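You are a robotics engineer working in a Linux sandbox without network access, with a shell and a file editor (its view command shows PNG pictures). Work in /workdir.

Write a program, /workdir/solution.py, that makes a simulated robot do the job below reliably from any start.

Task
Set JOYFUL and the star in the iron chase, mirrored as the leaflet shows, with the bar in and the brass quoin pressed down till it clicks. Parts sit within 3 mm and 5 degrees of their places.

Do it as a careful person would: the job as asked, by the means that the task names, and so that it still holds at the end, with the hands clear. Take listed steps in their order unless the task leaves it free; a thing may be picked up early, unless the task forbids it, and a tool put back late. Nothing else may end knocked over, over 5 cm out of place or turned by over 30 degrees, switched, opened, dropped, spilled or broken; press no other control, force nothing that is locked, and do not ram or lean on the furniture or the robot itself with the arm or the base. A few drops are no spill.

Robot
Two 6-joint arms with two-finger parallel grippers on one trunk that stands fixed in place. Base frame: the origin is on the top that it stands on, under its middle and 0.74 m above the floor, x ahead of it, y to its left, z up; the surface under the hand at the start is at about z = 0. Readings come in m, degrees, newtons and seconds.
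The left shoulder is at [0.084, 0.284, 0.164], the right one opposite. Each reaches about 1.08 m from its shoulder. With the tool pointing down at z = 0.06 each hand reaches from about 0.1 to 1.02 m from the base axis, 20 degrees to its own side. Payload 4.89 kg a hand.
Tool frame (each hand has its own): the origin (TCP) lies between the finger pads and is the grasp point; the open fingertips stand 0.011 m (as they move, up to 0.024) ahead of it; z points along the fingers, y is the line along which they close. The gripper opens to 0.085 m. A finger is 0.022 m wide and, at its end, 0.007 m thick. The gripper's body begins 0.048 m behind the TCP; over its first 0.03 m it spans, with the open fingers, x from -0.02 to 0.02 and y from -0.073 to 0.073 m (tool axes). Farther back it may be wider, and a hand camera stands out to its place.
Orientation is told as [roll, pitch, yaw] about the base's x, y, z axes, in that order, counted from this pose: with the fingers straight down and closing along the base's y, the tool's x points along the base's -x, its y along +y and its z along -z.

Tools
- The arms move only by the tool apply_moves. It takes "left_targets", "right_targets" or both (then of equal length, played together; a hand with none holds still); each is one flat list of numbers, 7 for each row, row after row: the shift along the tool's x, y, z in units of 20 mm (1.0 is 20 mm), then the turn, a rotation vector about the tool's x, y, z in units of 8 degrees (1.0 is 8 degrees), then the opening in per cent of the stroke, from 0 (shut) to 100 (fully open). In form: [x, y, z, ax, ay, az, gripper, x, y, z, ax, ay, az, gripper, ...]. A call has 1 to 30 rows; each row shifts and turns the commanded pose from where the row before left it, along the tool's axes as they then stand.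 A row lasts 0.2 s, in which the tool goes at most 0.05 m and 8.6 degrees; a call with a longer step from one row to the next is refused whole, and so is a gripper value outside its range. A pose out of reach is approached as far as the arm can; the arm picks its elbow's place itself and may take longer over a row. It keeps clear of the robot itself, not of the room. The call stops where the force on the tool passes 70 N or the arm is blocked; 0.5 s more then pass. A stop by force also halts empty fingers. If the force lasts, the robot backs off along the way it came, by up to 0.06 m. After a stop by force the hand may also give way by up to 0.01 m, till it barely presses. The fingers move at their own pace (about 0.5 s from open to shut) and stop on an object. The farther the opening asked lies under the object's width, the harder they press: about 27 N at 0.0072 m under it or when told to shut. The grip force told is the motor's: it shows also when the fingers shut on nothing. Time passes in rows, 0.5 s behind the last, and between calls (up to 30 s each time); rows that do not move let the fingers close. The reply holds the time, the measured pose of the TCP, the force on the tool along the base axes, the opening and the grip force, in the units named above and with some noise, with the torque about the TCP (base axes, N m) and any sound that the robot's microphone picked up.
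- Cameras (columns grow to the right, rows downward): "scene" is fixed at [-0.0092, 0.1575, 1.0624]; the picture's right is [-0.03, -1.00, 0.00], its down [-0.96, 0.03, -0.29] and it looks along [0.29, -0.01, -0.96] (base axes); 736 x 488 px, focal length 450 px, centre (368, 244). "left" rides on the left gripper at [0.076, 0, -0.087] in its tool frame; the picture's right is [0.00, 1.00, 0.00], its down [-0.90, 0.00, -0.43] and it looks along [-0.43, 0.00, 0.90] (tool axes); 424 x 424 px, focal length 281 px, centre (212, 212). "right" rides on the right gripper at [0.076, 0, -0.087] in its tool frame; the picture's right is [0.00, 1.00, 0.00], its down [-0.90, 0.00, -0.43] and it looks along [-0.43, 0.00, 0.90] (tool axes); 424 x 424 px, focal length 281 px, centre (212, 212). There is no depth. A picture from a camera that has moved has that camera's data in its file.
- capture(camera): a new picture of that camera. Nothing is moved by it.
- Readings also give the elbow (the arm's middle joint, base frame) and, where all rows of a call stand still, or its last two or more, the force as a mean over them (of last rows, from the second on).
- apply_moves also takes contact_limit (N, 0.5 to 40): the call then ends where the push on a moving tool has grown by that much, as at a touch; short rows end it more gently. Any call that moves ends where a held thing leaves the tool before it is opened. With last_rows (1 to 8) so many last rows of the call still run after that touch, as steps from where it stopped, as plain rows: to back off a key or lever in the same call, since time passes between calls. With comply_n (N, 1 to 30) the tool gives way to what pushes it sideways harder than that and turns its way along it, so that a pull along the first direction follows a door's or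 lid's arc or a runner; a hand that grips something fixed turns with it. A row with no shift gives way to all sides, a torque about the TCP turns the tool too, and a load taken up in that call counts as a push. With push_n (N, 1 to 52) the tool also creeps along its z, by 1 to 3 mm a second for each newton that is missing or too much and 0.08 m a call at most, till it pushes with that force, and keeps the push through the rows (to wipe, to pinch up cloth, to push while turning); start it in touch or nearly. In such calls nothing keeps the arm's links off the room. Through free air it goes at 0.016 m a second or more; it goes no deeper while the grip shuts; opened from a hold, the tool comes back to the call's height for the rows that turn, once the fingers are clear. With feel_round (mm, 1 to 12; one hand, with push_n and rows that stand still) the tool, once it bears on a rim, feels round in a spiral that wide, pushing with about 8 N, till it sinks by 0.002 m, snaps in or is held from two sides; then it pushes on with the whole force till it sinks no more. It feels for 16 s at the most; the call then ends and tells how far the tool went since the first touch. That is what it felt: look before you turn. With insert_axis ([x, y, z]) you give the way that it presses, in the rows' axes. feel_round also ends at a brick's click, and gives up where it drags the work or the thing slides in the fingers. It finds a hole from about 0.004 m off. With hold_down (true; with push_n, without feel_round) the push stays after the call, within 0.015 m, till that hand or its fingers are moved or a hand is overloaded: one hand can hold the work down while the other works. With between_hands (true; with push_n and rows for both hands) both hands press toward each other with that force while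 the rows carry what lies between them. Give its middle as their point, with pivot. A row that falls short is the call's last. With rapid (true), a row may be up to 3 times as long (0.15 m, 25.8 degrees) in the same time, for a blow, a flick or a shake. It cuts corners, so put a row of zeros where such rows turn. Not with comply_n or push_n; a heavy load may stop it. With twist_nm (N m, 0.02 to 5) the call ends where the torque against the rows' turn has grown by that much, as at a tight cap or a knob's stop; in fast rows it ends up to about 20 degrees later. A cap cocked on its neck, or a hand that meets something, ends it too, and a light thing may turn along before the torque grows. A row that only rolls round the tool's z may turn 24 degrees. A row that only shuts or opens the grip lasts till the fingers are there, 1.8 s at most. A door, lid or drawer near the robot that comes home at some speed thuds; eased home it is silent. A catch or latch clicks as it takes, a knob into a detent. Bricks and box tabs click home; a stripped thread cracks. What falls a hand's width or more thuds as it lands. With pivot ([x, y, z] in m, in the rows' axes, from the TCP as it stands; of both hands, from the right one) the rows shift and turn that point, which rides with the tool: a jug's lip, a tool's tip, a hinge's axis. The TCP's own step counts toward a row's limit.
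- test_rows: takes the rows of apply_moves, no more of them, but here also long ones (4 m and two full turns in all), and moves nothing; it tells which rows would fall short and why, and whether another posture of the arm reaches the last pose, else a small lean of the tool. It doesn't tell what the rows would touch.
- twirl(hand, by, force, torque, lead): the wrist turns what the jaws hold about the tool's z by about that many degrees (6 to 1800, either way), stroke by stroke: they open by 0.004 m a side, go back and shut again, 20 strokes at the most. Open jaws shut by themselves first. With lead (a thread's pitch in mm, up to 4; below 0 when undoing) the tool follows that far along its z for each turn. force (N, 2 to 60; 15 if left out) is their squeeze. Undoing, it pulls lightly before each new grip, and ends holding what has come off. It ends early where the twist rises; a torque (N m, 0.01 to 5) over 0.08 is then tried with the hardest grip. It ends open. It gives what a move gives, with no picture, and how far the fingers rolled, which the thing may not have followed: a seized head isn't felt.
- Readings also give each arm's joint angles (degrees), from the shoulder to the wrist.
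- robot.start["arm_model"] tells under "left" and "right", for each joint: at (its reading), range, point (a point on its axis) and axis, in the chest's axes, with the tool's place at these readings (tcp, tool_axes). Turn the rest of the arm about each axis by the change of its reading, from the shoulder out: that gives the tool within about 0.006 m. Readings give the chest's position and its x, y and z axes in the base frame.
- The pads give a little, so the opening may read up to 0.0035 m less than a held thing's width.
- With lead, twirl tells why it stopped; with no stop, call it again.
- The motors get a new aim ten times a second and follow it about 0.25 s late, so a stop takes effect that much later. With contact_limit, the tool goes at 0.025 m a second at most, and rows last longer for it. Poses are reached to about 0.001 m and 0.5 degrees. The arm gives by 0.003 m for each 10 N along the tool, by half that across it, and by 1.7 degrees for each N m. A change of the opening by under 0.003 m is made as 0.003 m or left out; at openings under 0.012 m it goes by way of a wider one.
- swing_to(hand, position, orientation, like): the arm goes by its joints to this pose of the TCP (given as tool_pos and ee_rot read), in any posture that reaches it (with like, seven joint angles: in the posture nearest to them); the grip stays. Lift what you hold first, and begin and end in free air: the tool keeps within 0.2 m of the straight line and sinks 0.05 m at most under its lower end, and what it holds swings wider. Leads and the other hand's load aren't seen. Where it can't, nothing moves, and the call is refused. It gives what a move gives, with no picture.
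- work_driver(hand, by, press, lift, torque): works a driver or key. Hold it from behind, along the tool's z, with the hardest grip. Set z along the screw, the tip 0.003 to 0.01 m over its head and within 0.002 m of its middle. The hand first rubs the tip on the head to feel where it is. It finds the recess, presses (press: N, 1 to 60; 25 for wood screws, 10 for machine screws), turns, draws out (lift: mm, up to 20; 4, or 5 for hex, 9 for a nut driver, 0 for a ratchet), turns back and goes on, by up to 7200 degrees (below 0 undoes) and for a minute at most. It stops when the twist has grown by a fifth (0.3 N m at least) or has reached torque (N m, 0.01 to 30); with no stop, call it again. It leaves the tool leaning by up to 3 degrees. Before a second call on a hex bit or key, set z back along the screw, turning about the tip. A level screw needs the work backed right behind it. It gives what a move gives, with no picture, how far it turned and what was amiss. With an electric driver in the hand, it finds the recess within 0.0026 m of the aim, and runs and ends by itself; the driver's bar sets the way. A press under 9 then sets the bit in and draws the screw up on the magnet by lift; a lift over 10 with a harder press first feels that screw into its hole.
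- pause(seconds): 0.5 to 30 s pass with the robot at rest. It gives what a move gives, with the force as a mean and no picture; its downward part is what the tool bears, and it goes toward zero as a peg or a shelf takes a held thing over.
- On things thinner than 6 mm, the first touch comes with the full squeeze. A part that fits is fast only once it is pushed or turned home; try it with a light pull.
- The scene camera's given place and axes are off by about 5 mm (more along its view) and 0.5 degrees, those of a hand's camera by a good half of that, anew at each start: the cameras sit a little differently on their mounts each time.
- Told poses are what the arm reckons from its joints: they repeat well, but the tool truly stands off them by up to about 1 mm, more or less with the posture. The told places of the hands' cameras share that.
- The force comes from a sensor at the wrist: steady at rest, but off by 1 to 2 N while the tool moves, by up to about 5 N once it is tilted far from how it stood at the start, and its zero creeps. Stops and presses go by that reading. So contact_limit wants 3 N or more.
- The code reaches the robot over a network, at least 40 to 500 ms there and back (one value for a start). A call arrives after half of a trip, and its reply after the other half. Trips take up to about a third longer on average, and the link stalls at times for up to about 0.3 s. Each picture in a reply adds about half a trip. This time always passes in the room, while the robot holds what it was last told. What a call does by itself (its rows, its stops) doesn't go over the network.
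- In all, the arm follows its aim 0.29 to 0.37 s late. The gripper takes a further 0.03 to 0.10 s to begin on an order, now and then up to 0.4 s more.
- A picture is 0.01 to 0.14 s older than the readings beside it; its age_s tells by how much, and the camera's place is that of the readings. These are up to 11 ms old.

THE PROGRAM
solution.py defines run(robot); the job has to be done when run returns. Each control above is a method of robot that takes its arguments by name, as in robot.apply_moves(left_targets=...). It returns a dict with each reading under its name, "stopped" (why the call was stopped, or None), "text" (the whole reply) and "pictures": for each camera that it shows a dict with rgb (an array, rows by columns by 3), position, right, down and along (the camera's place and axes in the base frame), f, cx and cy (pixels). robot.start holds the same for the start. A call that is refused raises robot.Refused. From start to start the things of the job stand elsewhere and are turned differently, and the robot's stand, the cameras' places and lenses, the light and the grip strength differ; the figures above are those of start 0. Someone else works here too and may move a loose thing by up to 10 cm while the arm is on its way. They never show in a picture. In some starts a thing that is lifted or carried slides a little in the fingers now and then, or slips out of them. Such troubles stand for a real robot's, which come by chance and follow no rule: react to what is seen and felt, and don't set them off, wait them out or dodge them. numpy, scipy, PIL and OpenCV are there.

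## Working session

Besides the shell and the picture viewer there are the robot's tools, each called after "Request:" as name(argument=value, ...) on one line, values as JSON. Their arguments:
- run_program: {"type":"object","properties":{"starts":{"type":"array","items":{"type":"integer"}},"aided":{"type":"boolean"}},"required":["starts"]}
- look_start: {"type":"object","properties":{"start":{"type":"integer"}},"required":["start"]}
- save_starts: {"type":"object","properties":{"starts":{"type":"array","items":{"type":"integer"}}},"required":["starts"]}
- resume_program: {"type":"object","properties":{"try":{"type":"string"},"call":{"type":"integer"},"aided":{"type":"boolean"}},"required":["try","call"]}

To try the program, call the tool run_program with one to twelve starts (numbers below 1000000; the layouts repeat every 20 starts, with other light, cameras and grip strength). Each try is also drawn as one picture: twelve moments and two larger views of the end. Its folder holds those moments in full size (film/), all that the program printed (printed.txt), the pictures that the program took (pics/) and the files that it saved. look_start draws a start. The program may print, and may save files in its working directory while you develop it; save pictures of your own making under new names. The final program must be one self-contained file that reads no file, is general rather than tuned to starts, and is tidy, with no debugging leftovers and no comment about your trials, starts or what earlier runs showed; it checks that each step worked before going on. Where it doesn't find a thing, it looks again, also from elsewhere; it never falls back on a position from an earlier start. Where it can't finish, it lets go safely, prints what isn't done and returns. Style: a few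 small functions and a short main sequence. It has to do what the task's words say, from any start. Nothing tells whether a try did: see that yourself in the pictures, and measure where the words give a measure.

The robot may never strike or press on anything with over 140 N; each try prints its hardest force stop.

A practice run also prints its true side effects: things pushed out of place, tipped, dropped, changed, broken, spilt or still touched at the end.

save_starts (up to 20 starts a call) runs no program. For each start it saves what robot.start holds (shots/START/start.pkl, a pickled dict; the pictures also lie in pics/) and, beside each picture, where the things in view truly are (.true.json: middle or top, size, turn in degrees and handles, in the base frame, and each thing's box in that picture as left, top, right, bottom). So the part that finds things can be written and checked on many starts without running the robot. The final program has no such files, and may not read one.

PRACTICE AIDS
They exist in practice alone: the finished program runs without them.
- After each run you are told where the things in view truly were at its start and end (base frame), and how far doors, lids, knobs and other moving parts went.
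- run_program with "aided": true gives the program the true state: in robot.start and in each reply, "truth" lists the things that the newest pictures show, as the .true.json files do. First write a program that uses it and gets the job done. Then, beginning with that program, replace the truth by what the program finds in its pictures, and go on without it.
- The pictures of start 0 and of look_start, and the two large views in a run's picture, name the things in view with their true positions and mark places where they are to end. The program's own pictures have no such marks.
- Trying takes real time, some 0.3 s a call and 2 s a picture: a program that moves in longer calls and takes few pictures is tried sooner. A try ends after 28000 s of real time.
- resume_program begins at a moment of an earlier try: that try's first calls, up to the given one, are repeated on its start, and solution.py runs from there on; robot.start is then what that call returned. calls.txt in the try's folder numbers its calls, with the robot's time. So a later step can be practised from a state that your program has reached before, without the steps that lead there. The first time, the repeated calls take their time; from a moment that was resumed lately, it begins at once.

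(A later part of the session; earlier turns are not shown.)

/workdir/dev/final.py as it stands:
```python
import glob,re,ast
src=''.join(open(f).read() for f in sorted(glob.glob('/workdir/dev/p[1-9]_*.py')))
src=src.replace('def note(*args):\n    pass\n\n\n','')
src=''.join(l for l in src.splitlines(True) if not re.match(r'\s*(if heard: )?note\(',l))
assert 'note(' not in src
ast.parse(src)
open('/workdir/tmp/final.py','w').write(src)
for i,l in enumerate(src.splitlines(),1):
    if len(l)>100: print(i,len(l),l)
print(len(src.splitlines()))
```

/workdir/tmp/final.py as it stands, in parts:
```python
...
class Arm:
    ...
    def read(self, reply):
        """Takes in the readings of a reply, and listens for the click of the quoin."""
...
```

```bash
cd /workdir; sed -n 620,1250p tmp/final.py
```

```text
        patch = view.onto(pixels, BOARD[2])
        if 50 < patch[:, 0].mean() < 700 and abs(patch[:, 1].mean()) < 600:
            joined = np.r_[points, patch]
            size = np.sort(cv2.minAreaRect(np.float32(joined[:, :2]))[1])
            if not len(points) or (size < np.multiply(BOARD[:2], 1.06)).all():
                points = joined
    return points


def mat_middle(view):
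    """The middle of what shows of the mat, or None."""
    points = mat_points(view)
    return np.percentile(points, [2, 98], axis=0).mean(0) if len(points) else None


def rectangles(view, size, height, middle, allowed, count=4):
    """Poses of the likeliest level rectangles of this size and height, by their four edges."""
    scale, found = (view.eye[2] - height) / view.focal * 1.2, []
    cells = int(min(800 / scale, 480))
    half = np.round(np.array(size) / 2 / scale).astype(int)
    square = np.float32([(0, 0), (cells, 0), (cells, cells), (0, cells)])
    layers = np.dstack([view.tone, allowed.astype(np.float32)])
    sum_of_colours = np.array([[1., 1, 1, 0]])
    for yaw in np.arange(0, 180, min(7.5, 200 * scale / max(size))):
        plan = pose((*middle[:2], height), yaw * Z) @ pose(-cells * scale / 2 * (X + Y))
        world = place(plan, square @ np.eye(2, 3) * scale)
        local = (world - view.eye) @ view.pose[:3, :3]
        pixels = local[:, :2] / local[:, 2:] * view.focal + view.centre
        flat = cv2.warpPerspective(layers, cv2.getPerspectiveTransform(np.float32(pixels), square),
                                   (cells, cells))
        slopes = [np.sqrt(cv2.transform(cv2.Sobel(flat, -1, 1 - i, i) ** 2, sum_of_colours))
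                  for i in (0, 1)]
        score = flat[..., 3].copy()
        for i in (0, 1):
            firm = np.maximum(slopes[i] - 1.5 * slopes[1 - i], 0)
            firm = cv2.dilate(firm / (firm + 0.6), np.ones((3, 3)))
            firm = cv2.blur(firm, (1, 2 * half[1] - 1) if i == 0 else (2 * half[0] - 1, 1))
            score *= np.roll(firm, half[i], 1 - i) * np.roll(firm, -half[i], 1 - i)
        for _ in range(count):
            _, best, _, cell = cv2.minMaxLoc(score)
            found.append((best, plan @ pose((cell[0] * scale, cell[1] * scale, 0))))
            cv2.circle(score, cell, int(half.min()) + 3, 0, -1)
    kept = []
    for _, frame in sorted(found, key=lambda item: -item[0]):
        if all(np.linalg.norm(frame[:3, 3] - other[:3, 3]) > 8 for other in kept):
            kept.append(frame)
    return kept[:count]


def mark_match(view, part, frames, shown=slice(None)):
    """How well the marks that show on a part's top agree with the picture, at each pose."""
    if part.colour == 'wood':
        signal = view.red + view.blue
    else:
        green = view.rgb[..., 1]
        signal = (cv2.medianBlur(np.uint8(green), 9) - green) / (green + 8)
    values, marks = sample(signal, view.project(place(frames, part.top[shown]))), part.marks[shown]
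    return unit(values - values.mean(-1, keepdims=True)) @ unit(marks - marks.mean())


def facing(view, frames):
    """How squarely the tops of things at these poses face the camera."""
    return np.sum(unit(view.eye - frames[..., :3, 3]) * frames[..., :3, 2], -1)


def likeness(views, part, hiding):
    """From 0 to 1, how well the colour and the marks in the pictures suit a part at its pose.

    The marks are judged from near by where that is possible.
    """
    core = place(part.pose, box_skin([-part.half * 0.7, part.half * 0.7], 6))
    top, others = place(part.pose, part.top), [other for other in hiding if other is not part]
    points = np.r_[core, top[::3]]
    colour, ink, near_marks, far_marks = 0, 0, [], []
    for view in views:
        pixels = view.project(points[view.shows(points, [view.hand] + others)])
        if len(pixels) > len(points) / 4:
            red, blue = sample(view.red, pixels), sample(view.blue, pixels)
            inked = COLOURS['ink'](red, blue) & (part.colour == 'wood')
            glare = (sample(view.rgb, pixels)[:, 1] > 225) & (part.colour == 'brass')
            colour = max(colour, 1.25 * np.mean(COLOURS[part.colour](red, blue) | inked | glare))
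            ink = max(ink, inked.mean())
            shown = view.shows(top, [view.hand] + others) & (facing(view, part.pose) > 0.25)
            if part.marks is not None and shown[part.marks > 0].mean() > 0.25:
                match = mark_match(view, part, part.pose, shown)
                match /= 0.85 if part.colour == 'wood' else 0.5
                if np.linalg.norm(view.eye - part.pose[:3, 3]) < 260:
                    near_marks.append(match)
                else:
                    far_marks.append(max(match, 0.9 * (part.colour == 'brass')))
    marks = near_marks or far_marks
    unseen = 1 if part.marks is None else 0.8 * max(0, 1 - 3 * ink)
    return min(colour, 1) * (np.clip(max(marks), 0.3, 1) if marks else unseen)


def is_flat(frame):
    return np.abs(frame[2, :3]).max() > 0.9995


def laid(view, part, bed, turns, point, pixel):
    """Poses of a part, turned as given and lying on a bed, with this point of it at a pixel."""
    frames = bed @ turns
    offsets = rotate(frames, [point])[:, 0]
    heights = bed[2, 3] - place(turns, corners(part.boxes[0]))[..., 2].min(-1) + offsets[:, 2]
    frames[:, :3, 3] = view.onto(np.tile(pixel, (len(turns), 1)), heights) - offsets
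    return frames


class Scene:
    """What is known of the things on the table. A pose of None means that the thing is lost."""

    def __init__(self):
        self.parts, self.chase = make_parts(), make_chase()
        x, y, z = np.divide(BOARD, 2)
        self.board = Thing('board', [[(-x, -y, -2 * z), (x, y, 0)]])
        self.leaflet = Thing('leaflet', [[(-2, -215, -20), (150, 215, 300)]])
        self.table = Thing('table', STAND_BOXES, at=np.eye(4))
        self.bare_mat, self.doubtful, self.outgoing = None, [], set()

    def solids(self, but=None):
        things = [self.table, self.board, self.leaflet, self.chase, *self.parts]
        return [thing for thing in things if thing.pose is not None and thing is not but]

    def hiding(self):
        return [thing for thing in (self.chase, *self.parts) if thing.pose is not None]

    def loose(self):
        """The parts that are still to be set, in their order."""
        return [part for part in self.parts if part.seat is None]

    def seated(self):
        return [part for part in self.parts if part.seat is not None]

    def forget_loose(self):
        for part in self.loose():
            part.pose = None

    def lying(self):
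        """The loose parts whose poses are known."""
        return [part for part in self.loose() if part.pose is not None]

    def covered(self, part):
        """Whether a loose part lies on or over this one."""
        return distance_to(self.lying(), place(part.pose, part.top) + 10 * Z).min() < 10

    def on_chase(self, part):
        """Whether a part reaches over the inside of the chase."""
        points = place(between(self.chase.pose, part.pose), part.skin)
        return (np.abs(points[:, :2]) < (INNER_X, INNER_Y)).all(1).any()

    def turn_out(self, part):
        """Marks a part in the chase as one that has to be taken out and set anew."""
        part.seat = None
        self.outgoing.add(part)

    def pinning(self, part):
        """For a bar that has to come out of the chase, the blocks that stand beside it."""
        pinned = part.name == 'bar' and part in self.outgoing and self.on_chase(part)
        return [block for block in self.hiding()
                if pinned and block.name in TYPE and self.on_chase(block)]

    def is_stale(self):
        """Whether the part due next is lost, or a set part that was covered can be checked now."""
        return (any(part.pose is None for part in self.loose()[:1])
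                or not all(map(self.covered, self.doubtful)))

    def level(self, points):
        """Height of the top of whatever is known to lie under these points."""
        height = np.zeros(np.shape(points)[:-1])
        for thing in [self.board] + self.hiding():
            inverse = np.linalg.inv(thing.pose)
            feet = place(inverse, points * (1, 1, 0))
            for box in thing.boxes:
                ends = [(corner - feet) / (inverse[:3, 2] + 1e-9) for corner in box]
                enter, leave = np.minimum(*ends).max(-1), np.maximum(*ends).min(-1)
                height = np.maximum(height, leave * (leave > enter))
        return height

    def clearance(self, points, but=None):
        """How far each point is from the nearest known thing."""
        return distance_to(self.solids(but), points)

    def open_ground(self, view):
        """Mask of the pixels in which a lost part may show."""
        pixels = np.dstack(np.indices(view.red.shape)[::-1])
        spots = place(np.linalg.inv(self.board.pose), view.onto(pixels, 15))
        near = (np.abs(spots[..., 0]) < 260) & (np.abs(spots[..., 1]) < 420)
        known = [part for part in self.parts if part.pose is not None and part not in self.doubtful]
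        taken = view.cover([view.hand], 1) | view.cover(known) | self.on_leaflet(view, pixels)
        return near & ~taken

    def on_leaflet(self, view, pixels):
        if self.leaflet.pose is None:
            return np.zeros(pixels.shape[:2], bool)
        spots = place(np.linalg.inv(self.leaflet.pose), view.onto(pixels, 25))
        return (spots[..., 0] > -10) & (np.abs(spots[..., 1]) < 215 + spots[..., 0])

    def find_board(self, view):
        """Fits a rectangle to the green mat. Tells whether all of the board is in the view."""
        points = mat_points(view)
        if not len(points):
            return False
        centre, size, yaw = cv2.minAreaRect(np.float32(points[:, :2]))
        yaw = (yaw + 90 * (size[0] > size[1]) + 90) % 180 - 90
        whole = np.allclose(sorted(size), BOARD[:2], rtol=0.06)
        if whole:
            self.board.pose, self.bare_mat = pose((*centre, BOARD[2]), yaw * Z), points
        return whole

    def find_leaflet(self, view):
        """Fits a line to where the table gives way to the paper, beyond the board."""
        x, y = np.meshgrid(np.arange(100, 330.), np.arange(-420, 421, 4.))
        points = place(self.board.pose, np.dstack([x, y, np.full_like(x, -BOARD[2])]))
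        paper = coloured(view, 'paper') & ~view.cover([view.hand], 2) & (view.tone[..., 1] > 4.2)
        pixels = view.project(points)
        paper = (sample(paper.astype(np.float32), pixels) > 0.5) & view.frames(pixels)
        paper = cv2.morphologyEx(paper.astype(np.uint8), cv2.MORPH_OPEN, np.ones((2, 3))) > 0
        foot = points[np.arange(len(x)), paper.argmax(1)][paper.any(1)]
        lines = [(foot[:, 0] + foot[:, 1] * np.tan(np.radians(yaw)), yaw)
                 for yaw in np.arange(-25, 25, 0.5)]
        votes = [(abs(xs - x0) < 3, x0, yaw) for xs, yaw in lines for x0 in xs[::3]]
        if not votes:
            return False
        on_line, x0, yaw = max(votes, key=lambda vote: vote[0].sum())
        line = pose((x0, 0, 0), yaw * Z)
        along = place(np.linalg.inv(line), foot[on_line])[:, 1]
        self.leaflet.pose = line @ pose((0, (along.min() + along.max()) / 2, 0), LEAFLET_LEAN * Y)
        may_reach = LEAFLET_WIDTH - np.ptp(along) / 2
        self.leaflet.boxes[0] = [(-2, -may_reach, -20), (150, may_reach, 300)]
        return np.ptp(along) > 200

    def find_chase(self, view):
        """Tries the rectangles on the board that have the size of the chase, either way round."""
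        pixels = np.dstack(np.indices(view.red.shape)[::-1])
        spots = place(np.linalg.inv(self.board.pose), view.onto(pixels, 20))
        allowed = (np.abs(spots[..., :2]) < np.add(BOARD[:2], 100) / 2).all(-1)
        top, tried = BOARD[2] + PLATE + WALL_TOP, []
        for size in ((2 * INNER_X, 2 * INNER_Y), (2 * (INNER_X + WALL), 2 * (INNER_Y + WALL))):
            for frame, half_turn in product(
                    rectangles(view, size, top, self.board.pose[:3, 3], allowed, 2), (0, 180)):
                self.chase.pose = frame @ pose(-WALL_TOP * Z, half_turn * Z)
                fit, count = track(self.chase, [view], (6, 6, 4, 0.01, 0.01, 3), radii=WIDE_SEARCH)
                tried.append((fit * (count > 60), self.chase.pose))
        fit, frame = max(tried, key=lambda item: item[0])
        self.chase.pose = self.on_board(frame, view) if fit > 0.45 else None
        return fit > 0.45

    def on_board(self, frame, view):
        """The pose of the chase, slid along the line of sight to where it stands on the board."""
        return pose(view.onto(view.project(frame[:3, 3]), BOARD[2] + PLATE), heading(frame) * Z)

    def beds(self, middle, size):
        """Tilts and heights at which something of this size may lie around a level pose."""
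        grid = box_skin([np.r_[-size / 2, 0], np.r_[size / 2, 0]], 4)
        levels = self.level(place(middle, grid))
        flat = [pose(levels.max() * Z), pose(levels.min() * Z)]
        if np.ptp(levels) < 1:
            return flat[:1]
        slope = rotate(middle, np.linalg.lstsq(grid, levels - levels.mean(), rcond=None)[0])
        steepness = np.clip(np.degrees(np.arctan(np.linalg.norm(slope))), 3, 35)
        return flat + [pose((levels.min() + levels.max()) / 2 * Z, unit(np.cross(slope, Z)) * tilt)
                       for tilt in (steepness, 22)]

    def borne(self, part, frame):
        """Whether a part at a level pose has something under it on all sides of its middle."""
        points, heights = place(frame, part.skin), part.skin @ frame[2, :3].round()
        on_foot = heights < heights.min() + 2
        borne = part.skin[on_foot & (self.level(points) > points[:, 2] - 3)]
        return len(borne) > 0 and ((borne.min(0) < 4) & (borne.max(0) > -4)).sum() > 1

    def settle(self, views, part, frame):
        """Fits a lying part from this guess on. Gives how sure that is, the part and its pose."""
        part.pose, spread, hiding = frame, FLAT if is_flat(frame) else TILTED, self.hiding()
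        views = views[:1] + [view for view in views[1:]
                             if view.shows(frame[None, :3, 3], [view.hand])[0]]
        track(part, views[:1], spread, hiding, radii=(5, 3, 2))
        part.pose = slid_to_ends(views, part, hiding)
        fit, count = track(part, views, spread, hiding, radii=(3, 2, 1.5))
        score = fit * likeness(views, part, hiding) * min(1, count / 25)
        frame, part.pose = part.pose, None
        odds = 0.93 if spread is TILTED else 1 if self.borne(part, frame) else 0.65
        fits = [(score * odds * (1 if frame[2, 2] > -0.7 else 0.85), part, frame)]
        if spread is TILTED and fits[0][0] > 0.3:
            fits.append(self.settle(views, part, self.flattened(part, frame)))
        return max(fits, key=lambda fit: fit[0])

    def flattened(self, part, frame):
        """A tilted pose of a part, laid flat on what is under its middle."""
        axis = np.abs(frame[2, :3]).argmax()
        up = frame[:3, axis] * np.sign(frame[2, axis])
< truncated lines 291-337 >
... < 3))]:
                yield self.settle(views, part, frames[i])

    def by_place(self, views, bar):
        """Fits for the bar in its slot, where the row beside it outshines its outline."""
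        frames = [shifted(TOPPLED, -back * X) for back in (0, 4)]
        if bar not in self.outgoing:
            frames += [shifted(place_in_chase(bar), -back * X) for back in (0, 4, 8)]
        for frame, high_end in product(frames, (0, 1, -1)):
            guess = nudged(frame, (0, 8 * high_end, 6 * abs(high_end), 4 * high_end, 0, 0))
            fit = self.settle(views, bar, self.chase.pose @ guess)
            seat = between(self.chase.pose, fit[2])
            if in_place(bar, seat) or overhang(bar, seat):
                yield fit

    def accept(self, fits, least):
        """Gives each lost part the pose that fits best, unless something else is there."""
        for score, part, frame in sorted(fits, key=lambda fit: -fit[0]):
            core = place(frame, box_skin([4 - part.half, part.half - 4], 8))
            if score > least and part.pose is None and self.clearance(core).min() > 0:
                part.pose, seat = frame, between(self.chase.pose, frame)
                part.seat = seat if in_place(part, seat) and part not in self.outgoing else None

    def find_parts(self, views):
        """Looks for lost parts that show their face, and for the one due next in any stance."""
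        orders, bar = [views[i:] + views[:i] for i in range(len(views))], self.parts[-2]
        if bar in self.outgoing or bar in self.loose()[:1]:
            self.accept(self.by_place(views, bar), 0.4)
        for least, order in product((0.7, 0.5), orders):
            lost = [part for part in self.parts if part.pose is None]
            if any(part.colour == 'wood' for part in lost):
                self.accept(self.by_glyph(order, [p for p in lost if p.colour == 'wood']), least)
            for part in lost:
                if part.colour != 'wood':
                    turns = UPRIGHT + [90 * Y] * (part is bar)
                    self.accept(self.by_outline(order, part, turns), least)
        for part in self.loose()[:1]:
            if part.pose is None:
                searches = [self.by_outline(order, part, ON_A_SIDE + FACE_DOWN) for order in orders]
                searches += [self.by_silhouette(order, part) for order in orders]
                self.accept([fit for search in searches for fit in search], 0.35)

    def confirm(self, views, part):
        """Refines the pose of a lying part from near by. Tells whether it is there at all.

        The part may turn out to lie in another way that has much the same outline.
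        """
        start = part.pose
        score, _, frame = self.settle(views, part, start)
        fits = [(score + 0.12, part, frame)]
        for turn in QUARTER_TURNS if score < 0.7 else ():
            growth = np.abs(turn[:3, :3]) @ part.half - part.half
            if np.abs(growth).max() < 2.1:
                other = shifted(start @ turn, np.abs(start[2, :3]) @ growth * Z)
                fits.append(self.settle(views, part, other))
        self.accept(fits, 0.45)
        return part.pose is not None

    def follow_chase(self, views):
        """Refines the pose of the chase, and then the seats of the parts that are set in it."""
        hiding, riders = self.hiding(), self.seated()
        fit, count = track(self.chase, views, (1.5, 1.5, 0.01, 0.01, 0.01, 1), hiding,
                           radii=WIDE_SEARCH, riders=riders)
        found = fit > 0.35 and count > 30
        for part in riders if found else ():
            fit, count = track(part, views, SEATED, hiding, radii=(2, 1.5))
            if fit > 0.5 and count > 25:
                part.seat = between(self.chase.pose, part.pose)
            part.pose = self.chase.pose @ part.seat
        return found

    def match_views(self, views):
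        """Takes up the arm's small errors, so that all views agree with the first on the chase."""
        seen = []
        for view in views[::-1]:
            fit, count = track(self.chase, [view], (1.5, 1.5, 0.01, 0.01, 0.01, 0.5), self.hiding(),
                               radii=(3, 2, 1.5), riders=self.seated())
            if fit > 0.5 and count > 60:
                seen.append((view, self.chase.pose))
        for view, frame in seen:
            error = self.chase.pose @ np.linalg.inv(frame)
            view.pose, view.hand.pose = error @ view.pose, error @ view.hand.pose

    def check_seat(self, views, part, least=0.4):
        """Tells whether a part lies flat in its place in the chase, and notes just where."""
        if part.seat is None:
            turns = between(self.chase.pose @ alike(part), part.pose)
            turn = alike(part)[np.linalg.norm(turn_of(turns), axis=1).argmin()]
            part.pose = self.chase.pose @ place_in_chase(part) @ turn
        hiding = self.hiding()
        part.pose = slid_to_ends(views, part, hiding, doubt=6)
        proud = 1.5 if part.name == 'quoin' else 0.01
        fit, count = track(part, views, (2, 2, proud, 0.01, 0.01, 2), hiding, radii=(4, 3, 2, 1.5))
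        seat, score = between(self.chase.pose, part.pose), fit * likeness(views, part, hiding)
        free_fit, _ = track(part, views, (2, 2, 2, 4, 4, 2), hiding)
        good = score > least and count > 15 and fit > free_fit - 0.25 and in_place(part, seat)
        part.seat = seat if good else part.seat
        part.pose = None if part.seat is None else self.chase.pose @ part.seat
        return good

    def review(self, views, older):
        """Finds board and chase again, checks the parts that are set and looks for the others."""
        self.find_board(views[0])
        before = self.chase.pose
        if not self.follow_chase(views) and not self.find_chase(views[0]):
            self.chase.pose = before
        for part in self.parts:
            part.pose = None if part.seat is None else self.chase.pose @ part.seat
        self.match_views(views)
        self.doubtful = [part for part in self.seated() if not self.check_seat(views, part, 0.7)]
        self.find_parts(views + older)
        covered = list(filter(self.covered, self.doubtful))
        gone = [part for part in self.doubtful
                if part not in covered and not self.check_seat(views, part)]
        self.doubtful = covered
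        for part in gone:
            part.seat = part.pose = None
        if gone:
            self.find_parts(views + older)


# ---------------------------------------------------------------- the arms

OPEN = 85


def pointing(at, yaw=0, pitch=0):
    """Tool pose with the fingers down, pitched and then turned about the vertical."""
    return pose(at, yaw * Z) @ pose(turn=(180 + pitch) * Y)


class Arm:
    """One arm with its gripper and camera."""

    def __init__(self, robot, side):
        self.robot, self.side, self.outward = robot, side, 1 if side == 'left' else -1
        self.shoulder = 1000 * np.add(robot.start['arm_model'][side]['point'][0],
                                      robot.start['chest position'])
        self.clicked = False
        self.read(robot.start)
        self.aim, self.opening = self.tool, OPEN
        self.mount = between(self.tool, camera_pose(robot.start['pictures'][side]))
        self.measured = False
        self.parking = pointing((560, self.outward * 286, 450))
        self.other_arm = [(10, -self.outward * 215, 100), (155, -self.outward * 490, 660)]

    def read(self, reply):
        """Takes in the readings of a reply, and listens for the click of the quoin."""
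        turn = Rotation.from_euler('xyz', reply[self.side + '_ee_rot'], degrees=True)
        self.tool = pose(np.multiply(reply[self.side + '_tool_pos'], 1000),
                         turn.as_rotvec(degrees=True)) @ pointing((0, 0, 0))
        self.gap = reply[self.side + '_finger_gap'] * 1000
        self.force, self.reply = np.array(reply[self.side + '_contact_force']), reply
        heard = [line for line in reply['text'].splitlines() if line.startswith('heard')]
        self.clicked |= any(word in line for line in heard for word in ('snap', 'click'))

    def look(self):
        """A view from the hand's camera, once the arm has come to rest."""
        self.read(self.robot.pause(seconds=0.5))
        if differ(self.aim, self.tool, 2, 2):
            self.aim = self.tool
        picture = self.robot.capture(camera=self.side)['pictures'][self.side]
        return View(picture, self.tool @ self.mount, make_hand(self.gap, self.tool))

    def wrist(self, at, along):
        """For a tool at this point and direction: wrist, wrist's axis and normal of the arm."""
        centre = at - 242 * along
        x, y, _ = centre - self.shoulder
        pan = np.arctan2(y, x) + self.outward * np.arcsin(134 / max(np.hypot(x, y), 134))
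        across = np.array([-np.sin(pan), np.cos(pan), 0])
        return centre, unit(np.cross(across, along)), across

    def roll(self, tool):
        """How far the last joint is turned at this pose of the tool."""
        _, axis, _ = self.wrist(tool[:3, 3], tool[:3, 2])
        return np.degrees(np.arctan2(-axis @ tool[:3, 1], axis @ tool[:3, 0]))

    def wrist_joints(self, tool):
        """Points in the wrist's housings, or None where the arm cannot hold this pose well."""
        centre, axis, across = self.wrist(tool[:3, 3], tool[:3, 2])
        elbow_side = centre + 100 * axis + self.outward * 134 * across
        if (np.linalg.norm((centre - self.shoulder)[:2]) < 190 or abs(self.roll(tool)) > 168
                or not 160 < np.linalg.norm(elbow_side - self.shoulder) < 795
                or abs(across @ tool[:3, 2]) > 0.9):
            return None
        return np.array([centre, centre + 100 * axis, elbow_side, centre + 70 * tool[:3, 2]])

    def path(self, start, goal, step=40, bow=0):
        """Poses along a line, with the last joint going the way that its range allows."""
        rolls = self.roll(start), self.roll(goal)
        count = int(1 + max((np.linalg.norm(goal[:3, 3] - start[:3, 3]) + 3 * abs(bow)) / step,
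                            (abs(rolls[1] - rolls[0]) + angle(start[:3, 2], goal[:3, 2])) / 8))
        while True:
            poses = []
            for share in np.linspace(0, 1, count + 1):
                frame = shifted(start + (goal - start) * share, 4 * share * (1 - share) * bow * X)
                along = unit(frame[:3, 2])
                _, axis, _ = self.wrist(frame[:3, 3], along)
                x = rotate(pose(turn=along * np.interp(share, (0, 1), rolls)), axis)
                frame[:3, :3] = np.c_[x, np.cross(along, x), along]
                poses.append(frame)
            poses = np.array(poses)
            turns = np.linalg.norm(turn_of(between(poses[:-1], poses[1:])), axis=1)
            if turns.max() < 8.3 or count > 90:
                return list(poses[1:])
            count += 1 + count // 8

    def rows(self, poses):
        """The robot's rows of steps that lead from the present aim through the poses."""
        steps = between(np.array([self.aim] + poses[:-1]), np.array(poses))
        opening = np.full(len(poses), self.opening / OPEN * 100)
        rows = np.c_[steps[:, :3, 3] / 20, turn_of(steps) / 8, opening]
        return {self.side + '_targets': rows.ravel().tolist()}

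    def reaches(self, poses):
        """Whether the robot itself finds these poses, taken in turn, in reach."""
        sparse = poses[::-1][::1 + len(poses) // 29][::-1]
        try:
            return 'fall short' not in self.robot.test_rows(**self.rows(sparse))['text']
        except self.robot.Refused:
            return False

    def play(self, poses, **options):
        """Goes through the poses, one to a row. Tells whether it got there unhindered."""
        for first in range(0, len(poses), 30):
            chunk = poses[first:first + 30]
            try:
                self.read(self.robot.apply_moves(**self.rows(chunk), **options))
            except self.robot.Refused as refusal:
                raise Trouble(f'a move was refused: {refusal}')
            self.aim = chunk[-1]
            if self.reply['stopped'] or differ(self.aim, self.tool, 5, 3):
                self.aim = self.tool
                return False
        return True

    def move(self, goal, step=40, rest=0, **options):
        return self.play(self.path(self.aim, goal, step) + [goal] * rest, **options)

    def steer(self, goal, step=4, **options):
        """Moves as near to a pose as the motors' steps of 1 mm and half a degree allow."""
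        turn, shift = turn_of(goal @ np.linalg.inv(self.tool)), (goal - self.tool)[:3, 3]
        change = np.r_[np.round(shift), np.round(2 * turn) / 2 * (np.abs(turn) > 0.6)]
        return self.move(nudged(self.aim, change), step, 1, **options)

    def push(self, force, by=0 * X):
        """Bears down with a force while it shifts. Tells whether the hand kept its height."""
        kept = self.play([shifted(self.aim, by * i / 8) for i in range(1, 9)], push_n=force)
        self.aim = self.tool
        return kept

    def grip(self, opening):
        self.opening = float(np.clip(opening, 0, OPEN))
        self.play([self.aim])


# ---------------------------------------------------------------- planning

# A way to hold a part: its pose in the tool's frame and its width between the pads.
Grasp = namedtuple('Grasp', 'hold width cost')
Transfer = namedtuple('Transfer', 'arm grasp opening goal')
# How far back the hand begins an approach, and how high it lifts a part before it carries it.
APPROACH, HOVER = 45, 32
# How far ahead of the trunk both hands can lean furthest in every direction.
HANDY_REACH = 310


@lru_cache(None)
def hand_skin(gap):
    """Points on the hand in the tool's frame, and the margin that each is to keep."""
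    boxes = make_hand(gap).boxes + WRIST_BOXES
    points = np.concatenate([box_skin(box, 4 if box[1][2] > 0 else 14) for box in boxes])
    return points, np.clip((tip_ahead(gap) - 20 - points[:, 2]) / 8, 0, 10)


def breadth(part, hold):
    """How much room a part that is held in this way takes between the pads."""
    return np.abs(hold[1, :3]) @ np.ptp(part.skin, axis=0)


@lru_cache(None)
def grasps(part, loose):
    """Ways to hold a part by two opposite faces, square on or aslant, by the rim or deeply.

    Loose ones take it far off its middle, or with the pads askew to its faces.
    """
    found = []
    for axis, sign, turn in product(np.flatnonzero(part.size < 60), (1, -1), range(0, 360, 15)):
        y = sign * BASE_AXES[axis]
        z = rotate(pose(turn=turn * y), BASE_AXES[axis - 1])
        x, ways_in = np.cross(y, z), part.half / (np.abs(z) + 1e-9)
        middle, entered = ways_in.min(), ways_in.argmin()
        aside = np.diag(part.size)[3 - axis - entered] / 4.5 if loose else 2.5 * x
        depths = ((min(middle, 20), 0), (7, 1), (5, 2))[:2 if loose else 3]
        for (depth, cost), shift, skew in product(depths, (0, 1, -1),
```

```bash
cd /workdir; sed -n 1250,1875p tmp/final.py
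```

```text
        for (depth, cost), shift, skew in product(depths, (0, 1, -1),
                                                  (0, 10, -10, 20, -20) if loose else (0,)):
            tool, ahead = np.eye(4), depth - middle - tip_ahead(part.size[axis])
            tool[:3] = np.c_[x, y, z, ahead * z + shift * aside]
            hold = nudged(np.linalg.inv(tool), (0, 0, 0, skew, 0, 0))
            cost += np.linalg.norm(shift * aside) / 8 + abs(skew) / 4
            found.append(Grasp(hold, breadth(part, hold), cost))
    return found


def backed(tool, by):
    return tool @ pose(-by * Z)


def raised(tool, height):
    return shifted(tool, max(0, height - tool[2, 3]) * Z)


class Planner:
    """Finds grasps, free spots and ways among the things of a scene."""

    def __init__(self, scene):
        self.scene, self.setbacks, self.dice = scene, 0, np.random.default_rng(0)

    def room(self, arm, tool, gaps, part=None):
        """How much room the hand has at a pose with these openings; below 0 it cannot be there."""
        joints = arm.wrist_joints(tool)
        if joints is None:
            return -1
        points, margins = map(np.concatenate, zip(*[hand_skin(round(gap)) for gap in gaps]))
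        points = np.r_[place(tool, points), joints]
        distances = np.minimum(self.scene.clearance(points, part),
                               box_distance(points, arm.other_arm))
        return (distances - np.r_[margins, 72, 72, 72, 55]).min()

    def ways(self, arm, start, goal, gap, part=None, hold=None):
        """Free runs of poses that lead up, across and down to the goal, the lower ones first."""
        def free(tool):
            return self.room(arm, tool, [gap], part) > 3 and (
                hold is None or self.scene.clearance(place(tool @ hold, part.skin), part).min() > 5)

        step = 35 if hold is None else 18
        for height, bow in product((0, 90, 115, 160, 230, 320, 400), (0, 50, -50, 120, -120)):
            first, last = raised(start, height), raised(goal, height)
            across = arm.path(first, last, step, bow)
            if len(across) < 90 and all(map(free, across[::-1])):
                up = arm.path(start, first, step) + [first] * 2 if first[2, 3] > start[2, 3] else []
                down = [last] * 2 + arm.path(last, goal, step) if last[2, 3] > goal[2, 3] else []
                yield up + across + down

    def spots(self, part, count=3):
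        """The roomiest places on the board, where a part can be put down for a new grip."""
        grid = np.array(list(product(range(-60, 81, 20), range(-220, 221, 20), [200.])))
        points, found = place(self.scene.board.pose, grid), []
        taken = np.concatenate([place(thing.pose, box_skin(thing.boxes[0], 10))
                                for thing in self.scene.hiding() if thing is not part])
        space = np.linalg.norm(points[:, None, :2] - taken[:, :2], axis=2).min(1)
        bare = np.array([np.sum(np.linalg.norm((self.scene.bare_mat - point)[:, :2], axis=1) < 30)
                         for point in points])
        score = (np.minimum(space, 65) + 80 * bare / bare.max()
                 - np.abs(points[:, 0] - HANDY_REACH) / 8 - np.abs(points[:, 1]) / 20)
        for point in points[np.argsort(-score)]:
            if len(found) < count and all(np.linalg.norm(point - other) > 50 for other in found):
                found.append(point)
        return [point * (1, 1, 0) + BOARD[2] * Z for point in found]

    def rests(self, part, rolls):
        """Poses on free spots in which a part is so many rolls from face up."""
        turns = pose(turn=stances(part)[rolls])
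        for spot, stance, yaw in product(self.spots(part), turns, (0, 180, 90, -90)):
            frame = pose(spot, (heading(self.scene.board.pose) + yaw) * Z) @ stance
            frame = shifted(frame, -rotate(frame, part.skin)[:, 2].min() * Z)
            points = place(frame, part.skin)
            handy = abs(frame[0, 2]) < 0.5 or part.name == 'bar'
            if (handy and self.scene.level(points).min() > 1
                    and self.scene.clearance(points + 8 * Z, part).min() > 7):
                yield frame

    def slide(self, part):
        """The shortest free shift along the board that gets a part well clear of the others."""
        others = [thing for thing in self.scene.hiding() if thing is not part]
        others.append(self.scene.leaflet)
        points, middle = place(part.pose, part.skin[::3]) + 2 * Z, part.pose[None, :3, 3]
        least = min(0, self.scene.clearance(points, part).min()) - 1.5
        wanted = distance_to(others, middle)[0] + 25
        for length, yaw in product(range(30, 141, 10), range(0, 360, 15)):
            step = rotate(pose(turn=(heading(self.scene.chase.pose) + yaw) * Z), length * X)
            if distance_to(others, middle + step)[0] > wanted and all(
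                    self.scene.clearance(points + share * step, part).min() > least
                    for share in np.linspace(0, 1, length // 8)):
                return step
        return None

    def transfers(self, arm, part, goals, loose):
        """Ways for an arm to take a part to one of the goals, the better ones first.

        After repeated setbacks the order is stirred up, so that other ways get their turn.
        """
        options, found, openings = [], [], {}
        along = np.array([grasp.hold[2, :3] for grasp in grasps(part, loose)])
        for goal in goals:
            leans = np.array([angle(rotate(frame, along), -Z) for frame in (part.pose, goal)])
            for i in np.flatnonzero(leans.max(0) < 65):
                grasp = grasps(part, loose)[i]
                stir = 3 * max(0, self.setbacks - 1) * self.dice.random()
                options.append((grasp.cost + leans[:, i].sum() / 15 + stir, i, grasp, goal))
        for cost, i, grasp, goal in sorted(options, key=lambda option: option[0]):
            while found and found[0][0] < cost:
                yield found.pop(0)[1]
            tool, end = (frame @ np.linalg.inv(grasp.hold) for frame in (part.pose, goal))
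            if i not in openings:
                openings[i] = self.opening(arm, tool, grasp.width, part)
            opening, room = openings[i]
            end_room = room > 0.5 and self.room(arm, end, [grasp.width], part)
            if end_room > 0.3:
                cost += max(0, 4 - room) + max(0, 2 - end_room) + (grasp.width + 14 - opening) / 6
                cost += abs(arm.roll(tool) - arm.roll(end)) / 300
                cost += max(0, abs(arm.roll(end)) - 140) / 15
                found.append((cost, Transfer(arm, grasp, opening, goal)))
                found.sort(key=lambda item: item[0])
        yield from (transfer for _, transfer in found)

    def opening(self, arm, tool, width, part):
        """How wide the fingers can come down around a part, and the room that they then have."""
        for opening in (width + 14, width + 10, width + 7):
            room = self.room(arm, tool, [opening], part)
            if room > 3:
                break
        return opening, min(room, self.room(arm, tool, [width], part))


# ---------------------------------------------------------------- the work

# Points across the table that are looked at in turn while the board is not in sight.
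SCAN_POINTS = np.array([(300, 0, 0), (300, -250, 0), (300, 250, 0)])
# Where the tool stands over the chase, with yaw and pitch, while its camera is measured.
MOUNT_VIEWS = [((0, 45, 90), -90, 0), ((40, -20, 70), 0, 20), ((0, 45, 90), 0, 0),
               ((0, -45, 90), 90, 0), ((10, 0, 110), 45, 10), ((10, 0, 110), -45, 10)]


class Worker:
    """Both arms at work on a scene. One of them moves while the other is parked."""

    def __init__(self, robot):
        self.robot, self.scene = robot, Scene()
        self.planner = Planner(self.scene)
        self.arms = [Arm(robot, side) for side in ('right', 'left')]
        self.held, self.hold, self.views, self.surveys = None, None, [], 0
        self.closed_up, self.locked, self.checked = set(), False, False

    @property
    def arm(self):
        return self.arms[0]

    # ------------------------------------------------------------ moving

    def try_travel(self, goal):
        """Goes to a pose if there is a free way within reach."""
        gap = self.arm.gap if self.held else self.arm.opening
        ways = self.planner.ways(self.arm, self.arm.aim, goal, gap, self.held, self.hold)
        way = next(filter(self.arm.reaches, islice(ways, 4)), None)
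        if way is None:
            return False
        if not self.arm.play(way + [goal] * 2):
            why = self.arm.reply['stopped'] or 'it fell short'
            raise Trouble(f'the {self.arm.side} arm did not get there: {why}')
        return True

    def travel(self, goal):
        if not self.try_travel(goal):
            raise Trouble(f'the {self.arm.side} arm finds no free way')

    def use(self, arm):
        """Makes an arm the working one, once the other is parked."""
        if arm is not self.arm:
            self.travel(self.arm.parking)
            self.arms.reverse()

    # ------------------------------------------------------------ looking

    def look_down(self, point):
        """A view from high over this point of the table, or None where the arm cannot get there."""
        for back, height in ((0, 385), (40, 370), (90, 340)):
            tool = pointing((0, 0, 0), 0, 25)
            tool = shifted(tool, np.add(point, (-back, 0, height)) - (tool @ self.arm.mount)[:3, 3])
            if self.planner.room(self.arm, tool, [OPEN]) > 3 and self.try_travel(tool):
                return self.arm.look()
        return None

    def find_workplace(self):
        """Raises both arms and finds board, leaflet and chase, scanning the table if need be."""
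        scene, scan = self.scene, cycle(SCAN_POINTS)
        for arm in self.arms:
            if not (arm.move(raised(arm.aim, 400)) and arm.move(arm.parking)):
                raise Trouble(f'the {arm.side} arm cannot be raised')
        picture = self.robot.capture(camera='scene')['pictures']['scene']
        middle = mat_middle(View(picture, camera_pose(picture)))
        for arm, ahead in product(self.arms[:], (110, 100, 110, 80, 130, 60)):
            self.use(arm)
            view = self.look_down((next(scan) if middle is None else middle) + ahead * X)
            if view:
                if scene.find_board(view) and scene.find_leaflet(view) and scene.find_chase(view):
                    return
                middle = mat_middle(view)
        raise Trouble('board, leaflet and chase are not all to be seen')

    def measure_camera(self, arm):
        """Finds how the camera sits on a hand, by looking at the chase from several sides."""
        self.use(arm)
        chase, views = self.scene.chase, []
        for at, yaw, pitch in MOUNT_VIEWS:
            if len(views) < 4 and self.try_travel(pointing(chase.pose[:3, 3] + at, yaw, pitch)):
                views.append(arm.look())
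        mount, quality = fit_mount(views, chase, arm.mount) if len(views) > 2 else (None, 0)
        if quality < 0.82:
            self.scene.chase.pose = None
            raise Trouble(f'the {arm.side} camera could not be measured')
        arm.mount, arm.measured = mount, True
        chase.pose[2, 3] = BOARD[2] + PLATE

    def survey(self):
        """Looks over the whole board from above, with the other arm too if need be."""
        scene, views, self.views = self.scene, self.views, []
        scene.forget_loose()
        for arm in self.arms[:]:
            self.use(arm)
            arm.grip(OPEN)
            self.surveys += 1
            ahead = (110, 60, 10)[self.surveys % 3 - 1]
            points = scene.board.pose[:3, 3] + [(ahead, y * arm.outward, 0) for y in (170, 0, -170)]
            fresh = [view for view in map(self.look_down, points) if view]
            fresh.sort(key=lambda view: abs(view.eye[1] - scene.board.pose[1, 3]))
            if fresh:
                scene.review(fresh, views)
                if not scene.is_stale():
                    return
            views = fresh + views
        raise Trouble('not all that is needed next is to be seen')

    def measure(self, chase=True):
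        """Measures in one picture how the part sits in the fingers, and where the chase is."""
        view, part, scene = self.arm.look(), self.held, self.scene
        part.pose = self.held_pose()
        if chase and not scene.follow_chase([view]):
            raise Trouble('the chase is not where it was')
        fit = fit_in_hand(view, part, scene.hiding())
        if fit < 0.4:
            raise Trouble(f'{part.name} cannot be made out in the fingers')
        self.hold = between(self.arm.tool, part.pose)

    # ------------------------------------------------------------ handling

    def held_pose(self):
        """Where the held part is, provided that it is still between the fingers."""
        if self.arm.gap < breadth(self.held, self.hold) - 6:
            raise Trouble(f'{self.held.name} has slipped out of the fingers')
        return self.arm.tool @ self.hold

    def tool_for(self, frame):
        return frame @ np.linalg.inv(self.hold)

    def plan(self, part, goals, loose=False):
        """The best transfer of a part to one of the goals that an arm really can make, or None."""
        for arm in self.arms[:]:
            for transfer in islice(self.planner.transfers(arm, part, goals, loose), 4):
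                self.use(arm)
                hold, width, _ = transfer.grasp
                tool, end = (frame @ np.linalg.inv(hold) for frame in (part.pose, transfer.goal))
                ways_there = self.planner.ways(arm, arm.aim, backed(tool, APPROACH),
                                               transfer.opening)
                ways_over = self.planner.ways(arm, shifted(tool, HOVER * Z),
                                              shifted(end, HOVER * Z), width, part, hold)
                there = next(ways_there, None)
                over = there and next(ways_over, None)
                if over and arm.reaches(there + [tool] * 3 + over + [end]):
                    return transfer
        return None

    def pick(self, part, transfer):
        """Lifts a part, unless a look from near by shows that the grip has to be planned anew."""
        arm, (hold, width, _) = self.arm, transfer.grasp
        arm.grip(transfer.opening)
        self.travel(backed(part.pose @ np.linalg.inv(hold), APPROACH))
        self.views = [arm.look()]
        before = part.pose
        if not self.scene.confirm(self.views, part):
            raise Trouble(f'{part.name} does not lie where it was seen')
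        if part.seat is not None or differ(before, part.pose, 6, 8):
            return False
        self.views, tool = [], part.pose @ np.linalg.inv(hold)
        self.closed_up.discard(part.name)
        if not (arm.move(backed(tool, 22), 8, 1) and arm.steer(tool, 3, contact_limit=6)):
            raise Trouble(f'the fingers touched something beside {part.name}')
< truncated lines 294-307 >
...rm.move(backed(self.arm.aim, APPROACH), 8, 2)

    def lay(self, part, goal):
        """Puts the held part down on a free spot."""
        self.travel(self.tool_for(shifted(goal, HOVER * Z)))
        self.measure(chase=False)
        self.arm.steer(self.tool_for(shifted(goal, 5 * Z)), contact_limit=5)
        self.arm.steer(self.tool_for(shifted(goal, -1.5 * Z)), 1, contact_limit=4)
        self.let_go(self.arm.gap + 12)
        part.pose = goal
        self.scene.outgoing.discard(part)

    def entry(self, target, height, wanted, beside=0):
        """The pose at a height over a target in the chase that leaves the held part most room.

        Room beyond the wanted counts no more; that to other parts counts as larger by `beside`.
        """
        part, scene = self.held, self.scene
        fingers = place(np.linalg.inv(self.hold), hand_skin(round(self.arm.gap))[0])
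        points = place(shifted(target, height * Z), np.r_[part.skin, fingers])
        points = place(scene.chase.pose, points[points[:, 2] < BODY + 4])
        others = scene.seated()

        def badness(shift):
            at = points + rotate(scene.chase.pose, shift)
            room = np.minimum(distance_to([scene.chase], at), distance_to(others, at) + beside)
            return np.log(np.mean(np.exp(-3 * np.minimum(room, wanted)))) + 0.02 * shift @ shift

        best, grid = np.zeros(3), np.array(list(product(range(-2, 3), range(-2, 3), [0])))
        for step in (1.5, 0.5, 0.15):
            best = min(best + step * grid, key=badness)
        return shifted(target, best + height * Z)

    def in_chase(self):
        """Pose of the held part in the frame of the chase."""
        return between(self.scene.chase.pose, self.held_pose())

    def steer_part(self, frame, step=2, **options):
        """Brings the held part to a pose in the chase. Tells whether nothing was in its way."""
        before = self.arm.force[2]
        free = self.arm.steer(self.tool_for(self.scene.chase.pose @ frame), step, **options)
        return free and self.arm.force[2] - before < 4

    def align(self, frame, within):
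        """Brings the foot of the held part over a pose, by tilting where a whole mm is too much."""
        self.steer_part(frame)
        foot = -self.held.half[2] * Z
        for _ in range(5):
            miss = place(self.in_chase(), foot) - place(frame, foot)
            if (np.abs(miss[:2]) <= within).all():
                break
            miss = rotate(self.scene.chase.pose, miss * (np.abs(miss) > (*within, 99)))
            whole = np.round(miss) * (np.abs(miss) > 0.6)
            tilt = np.cross(Z, np.sign(miss) * (np.abs(miss) > 0.2)) / 2 * (not whole.any())
            self.arm.move(nudged(self.arm.aim, np.r_[-whole, tilt]), rest=1)

    def sink(self, height, step=1.5):
        """Lowers the held part straight to a height in the chase, unless it meets something."""
        before, drop = self.arm.force[2], self.in_chase()[2, 3] - height
        self.arm.move(shifted(self.arm.aim, -drop * Z), step, 1, contact_limit=6)
        return self.in_chase()[2, 3] < height + 1.5 and self.arm.force[2] - before < 6

    def enter(self, target):
        """Lowers the held part by sight, first beside the other parts, then within the walls."""
        name, floor = self.held.name, target[2, 3]
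        within = {'quoin': (0.6, 0.3), 'bar': (0.7, 0.45)}.get(name, (0.7, 0.7))
        self.measure()
        self.align(shifted(self.entry(target, 14, 3.5), (HOVER - 5 - 14) * Z), (1, 1))
        if not self.sink(floor + 16, 2):
            return False
        for aside in (0 * X, 0.6 * Y, -0.6 * Y, 0.7 * X, -0.7 * X, 1.2 * Y, -1.2 * Y):
            self.measure()
            entry = self.entry(target, 4, 2, beside=name in TYPE)
            self.align(shifted(entry, aside + 10 * Z), within)
            if self.sink(floor + 6, 1) and self.sink(floor + 3):
                return True
        return False

    def insert(self, target):
        """Takes the held part to its place in the chase and lets it go there."""
        part, arm = self.held, self.arm
        self.scene.outgoing.discard(part)
        self.travel(self.tool_for(self.scene.chase.pose @ shifted(target, HOVER * Z)))
        if not (self.enter(target) or self.enter(target)):
            raise Trouble(f'{part.name} does not go into its place')
        if part.name in TYPE:
            self.steer_part(shifted(target, 2.5 * Z), 1)
        self.sink(target[2, 3] - 0.5, 0.8)
        if self.in_chase()[2, 3] > target[2, 3] + 4:
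            raise Trouble(f'{part.name} does not go down to the floor')
        self.let_go(arm.gap + (6 if part.name == 'bar' else 10))
        if part.name != 'bar':
            return self.inspect(part)
        part.pose = self.scene.chase.pose @ place_in_chase(part)
        self.close_up(part)

    def inspect(self, part):
        """Checks by a look that a part which was just let go sits in its place."""
        views = [self.arm.look()]
        if not (self.scene.follow_chase(views) and self.scene.check_seat(views, part)):
            self.views = views
            raise Trouble(f'{part.name} does not sit in its place')

    def advance(self, part):
        """Moves a part into the chase, or else to where it can be gripped better."""
        way_in = overhang(part, between(self.scene.chase.pose, part.pose))
        if way_in and self.planner.setbacks % 3 < 2:
            self.drag(part, rotate(self.scene.chase.pose, way_in * Y))
        if rolls_needed(part, part.pose) == 0:
            turns = [turn for turn in alike(part) if (part.pose @ turn)[2, 2] > 0]
            part.pose = part.pose @ turns[0]
            targets = [release_in_chase(part) @ turn for turn in alike(part) if turn[2, 2] > 0]
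            transfer = self.plan(part, [self.scene.chase.pose @ target for target in targets])
            if transfer:
                target = between(self.scene.chase.pose, transfer.goal)
                return self.pick(part, transfer) and self.insert(target)
        return self.shift(part)

    def shift(self, part):
        """Moves a part to a free spot, and if it can be done rolls it nearer to face up.

        Where the row leaves the fingers no room at a toppled bar, its last block has to go first.
        """
        rolls = rolls_needed(part, part.pose)
        for left, loose in [(rolls - 1, False), (rolls, False), (rolls, True)][rolls == 0:]:
            if loose and self.planner.setbacks % 3 < 2:
                self.drag(part, self.planner.slide(part))
            goals = [goal for goal in self.planner.rests(part, left)
                     if left < rolls or np.linalg.norm((goal - part.pose)[:3, 3]) > 25]
            transfer = self.plan(part, goals, loose)
            if transfer:
                self.planner.setbacks += 0.5 * (left == rolls)
                return self.pick(part, transfer) and self.lay(part, transfer.goal)
        for block in self.scene.pinning(part)[-1:]:
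            self.scene.turn_out(block)
            return self.shift(block)
        raise Trouble(f'there is no way to grip {part.name}')

    def drag(self, part, step):
        """Slides a part by a step with shut fingers on its top, if it can be done."""
        top = (*part.pose[:2, 3], place(part.pose, part.skin)[:, 2].max() + tip_ahead(0) + 2)
        tools = [pointing(top, heading(self.scene.chase.pose) + yaw) for yaw in (90, -90, 0, 180)]
        tool = None if step is None else self.stand_over(tools, 0)
        if tool is None:
            return
        self.arm.steer(tool, 3, contact_limit=6)
        self.arm.push(5)
        for _ in range(6):
            if not self.arm.push(5, step / 6):
                break
        raise Trouble(f'{part.name} had to be slid along')

    def stand_over(self, tools, gap):
        """Brings an empty hand over the first of these poses that has room. Gives that pose."""
        for arm, tool in product(self.arms[:], tools):
            if self.planner.room(arm, tool, [gap]) > 0.5:
                self.use(arm)
                arm.grip(gap)
                if self.try_travel(backed(tool, HOVER)):
                    return tool
        return None

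    def in_the_way(self, part):
        """The set parts that have to be pushed up to the far wall before this one has room."""
        *blocks, bar, quoin = self.scene.parts
        ahead = [bar] if part is quoin else []
        if part is bar:
            ahead = [block for block in blocks if (block.seat - place_in_chase(block))[0, 3] < -0.9]
        return [other for other in ahead if other.name not in self.closed_up]

    def close_up(self, part):
        """Squeezes a block, or bar and row, against the far wall."""
        scene, (x, y, _) = self.scene, place_in_chase(part)[:3, 3]
        near, far = x - part.half[0], INNER_X + WALL
        gap = far - near + 22
        frames = [pointing(((near + far) / 2, y + aside, 9.5 + tip_ahead(gap)), yaw)
                  for aside in (0, 8, -8, 50, -50, 65, -65) for yaw in (90, -90)
                  if abs(aside) < part.half[1]]
        tool = self.stand_over(scene.chase.pose @ frames, gap)
        for other in scene.lying() if tool is None else ():
            if distance_to([other], place(scene.chase.pose, [(far + 10, y, 5)])) < 25:
                return self.shift(other)
        self.closed_up.add(part.name)
        if tool is None:
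            raise Trouble(f'no hand can get to {part.name}')
        arm, frame = self.arm, between(scene.chase.pose, tool)
        if not scene.follow_chase([arm.look()]):
            raise Trouble('the chase is not where it was')
        arm.steer(backed(scene.chase.pose @ frame, 18))
        if not arm.steer(scene.chase.pose @ frame, 2, contact_limit=6):
            raise Trouble(f'the fingers do not get down beside {part.name}')
        for closer in (10, 17, 26):
            arm.grip(gap - closer)
        squeezed = arm.gap
        arm.grip(gap - 10)
        arm.move(backed(arm.aim, APPROACH), 6, 2)
        if squeezed > far - near + 2.5:
            if part.name == 'bar':
                scene.turn_out(part)
            raise Trouble(f'{part.name} does not close up')
        part.seat = None
        self.inspect(part)
        if part.name == 'bar':
            self.feel_over(part)

    def feel_over(self, bar):
        """Checks with shut fingers that the bar stands no higher than it does on the floor."""
        over = place_in_chase(bar)[:3, 3] + (-3, 0, bar.half[2] + tip_ahead(0) + 2)
        tool = self.stand_over(self.scene.chase.pose @ [pointing(over, 90), pointing(over, -90)], 0)
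        if tool is not None:
            self.arm.steer(backed(tool, 12))
            before = self.arm.force[2]
            free = self.arm.steer(tool, 1.5, contact_limit=5) and self.arm.force[2] - before < 4
            self.arm.move(backed(self.arm.aim, APPROACH), 6)
            if not free:
                bar.seat = None
                raise Trouble('the bar does not lie on the floor')

    def press(self, quoin):
        """Presses on the quoin with shut fingers until it clicks."""
        top = place_in_chase(quoin)[:3, 3] + (0, 0, quoin.half[2] + tip_ahead(0))
        frames = [pointing(top + 5 * Z, yaw) for yaw in (0, 180, 90, -90)]
        tool = self.stand_over(self.scene.chase.pose @ frames, 0)
        if tool is None:
            raise Trouble('no hand can get to the quoin')
        arm = self.arm
        arm.steer(tool, 3, contact_limit=6)
        for force in (20, 35, 50):
            if not arm.clicked and arm.tool[2, 3] < tool[2, 3] + 2:
                arm.push(force)
        arm.move(backed(arm.aim, APPROACH), 6)
        self.locked = any(arm.clicked for arm in self.arms)
        if not self.locked:
            quoin.seat = None
            raise Trouble('the quoin does not click')

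    def recover(self):
        """Gets the hand empty and clear after a trouble, and forgets where the loose parts lie."""
        arm = self.arm
        arm.play([arm.aim])
        if self.held and arm.gap > 8:
            self.put_aside(self.held)
        self.held = self.hold = None
        self.closed_up.discard('bar')
        arm.move(raised(arm.aim, 120), 10)
        self.scene.forget_loose()

    def put_aside(self, part):
        """Puts the held part on a free spot, or where that fails on what is under it."""
        arm, rolls = self.arm, rolls_needed(part, self.arm.tool @ self.hold)
        arm.move(raised(arm.aim, 90), 8)
        goals = sorted(self.planner.rests(part, rolls), key=lambda goal: np.linalg.norm(
            turn_of(between(arm.tool @ self.hold, goal))))
        for goal in goals[:9]:
            tool = self.tool_for(goal)
            if (self.planner.room(arm, tool, [arm.gap], part) > 0
                    and self.try_travel(shifted(tool, HOVER * Z))):
                break
        arm.move(shifted(arm.aim, -(arm.tool @ self.hold)[2, 3] * Z), 1.5, contact_limit=6)
        self.let_go(arm.gap + 10)

    def withdraw(self):
        """Leaves both hands open and clear of the work."""
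        self.recover()
        self.arm.grip(OPEN)
        self.try_travel(self.arm.parking)

    def next_step(self):
        """Does what is due next."""
        scene, loose = self.scene, self.scene.loose()
        unmeasured = [arm for arm in self.arms if not arm.measured]
        strays = [part for part in scene.lying()[1:] if scene.on_chase(part)]
        if scene.chase.pose is None:
            self.find_workplace()
        elif unmeasured:
            self.measure_camera(unmeasured[-1])
        elif self.locked:
            self.checked = True
            self.survey()
        elif scene.is_stale():
            self.survey()
        elif not loose:
            self.press(scene.parts[-1])
        elif strays:
            self.shift(strays[0])
        elif self.in_the_way(loose[0]):
            self.close_up(self.in_the_way(loose[0])[0])
        else:
            self.advance(loose[0])
        self.planner.setbacks *= len(scene.loose()) >= len(loose)


# ---------------------------------------------------------------- the main sequence

# The count of setbacks begins anew with each part that is set.
MOST_STEPS, MOST_SETBACKS = 150, 12


def attempt(step):
    """Tells whether a step went through."""
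    try:
        step()
    except Exception as trouble:
        print(f'Setback: {trouble}.')
        return False
    return True


def run(robot):
    worker = Worker(robot)
    for _ in range(MOST_STEPS):
        if worker.checked or worker.planner.setbacks > MOST_SETBACKS:
            break
        if not attempt(worker.next_step):
            worker.planner.setbacks += 1
            attempt(worker.recover)
    attempt(worker.withdraw)
    undone = [f'{part.name} is not set' for part in worker.scene.loose()]
    undone += [] if worker.locked else ['the quoin is not pressed home']
    print('Not done: ' + ', '.join(undone) if undone else 'Done: all is set and the quoin is home.')
```

```bash
cd /workdir; cp tmp/final.py solution.py; cp tmp/final.py tmp/solution_047.py; mkdir -p dev/bak8; cp dev/p[1-9]_*.py dev/bak8/; python -c "import ast;ast.parse(open('solution.py').read());print('ok')"; grep -n -E "open\(|pickle|imwrite|truth|\.save|note\(" solution.py
```

```text
ok
```

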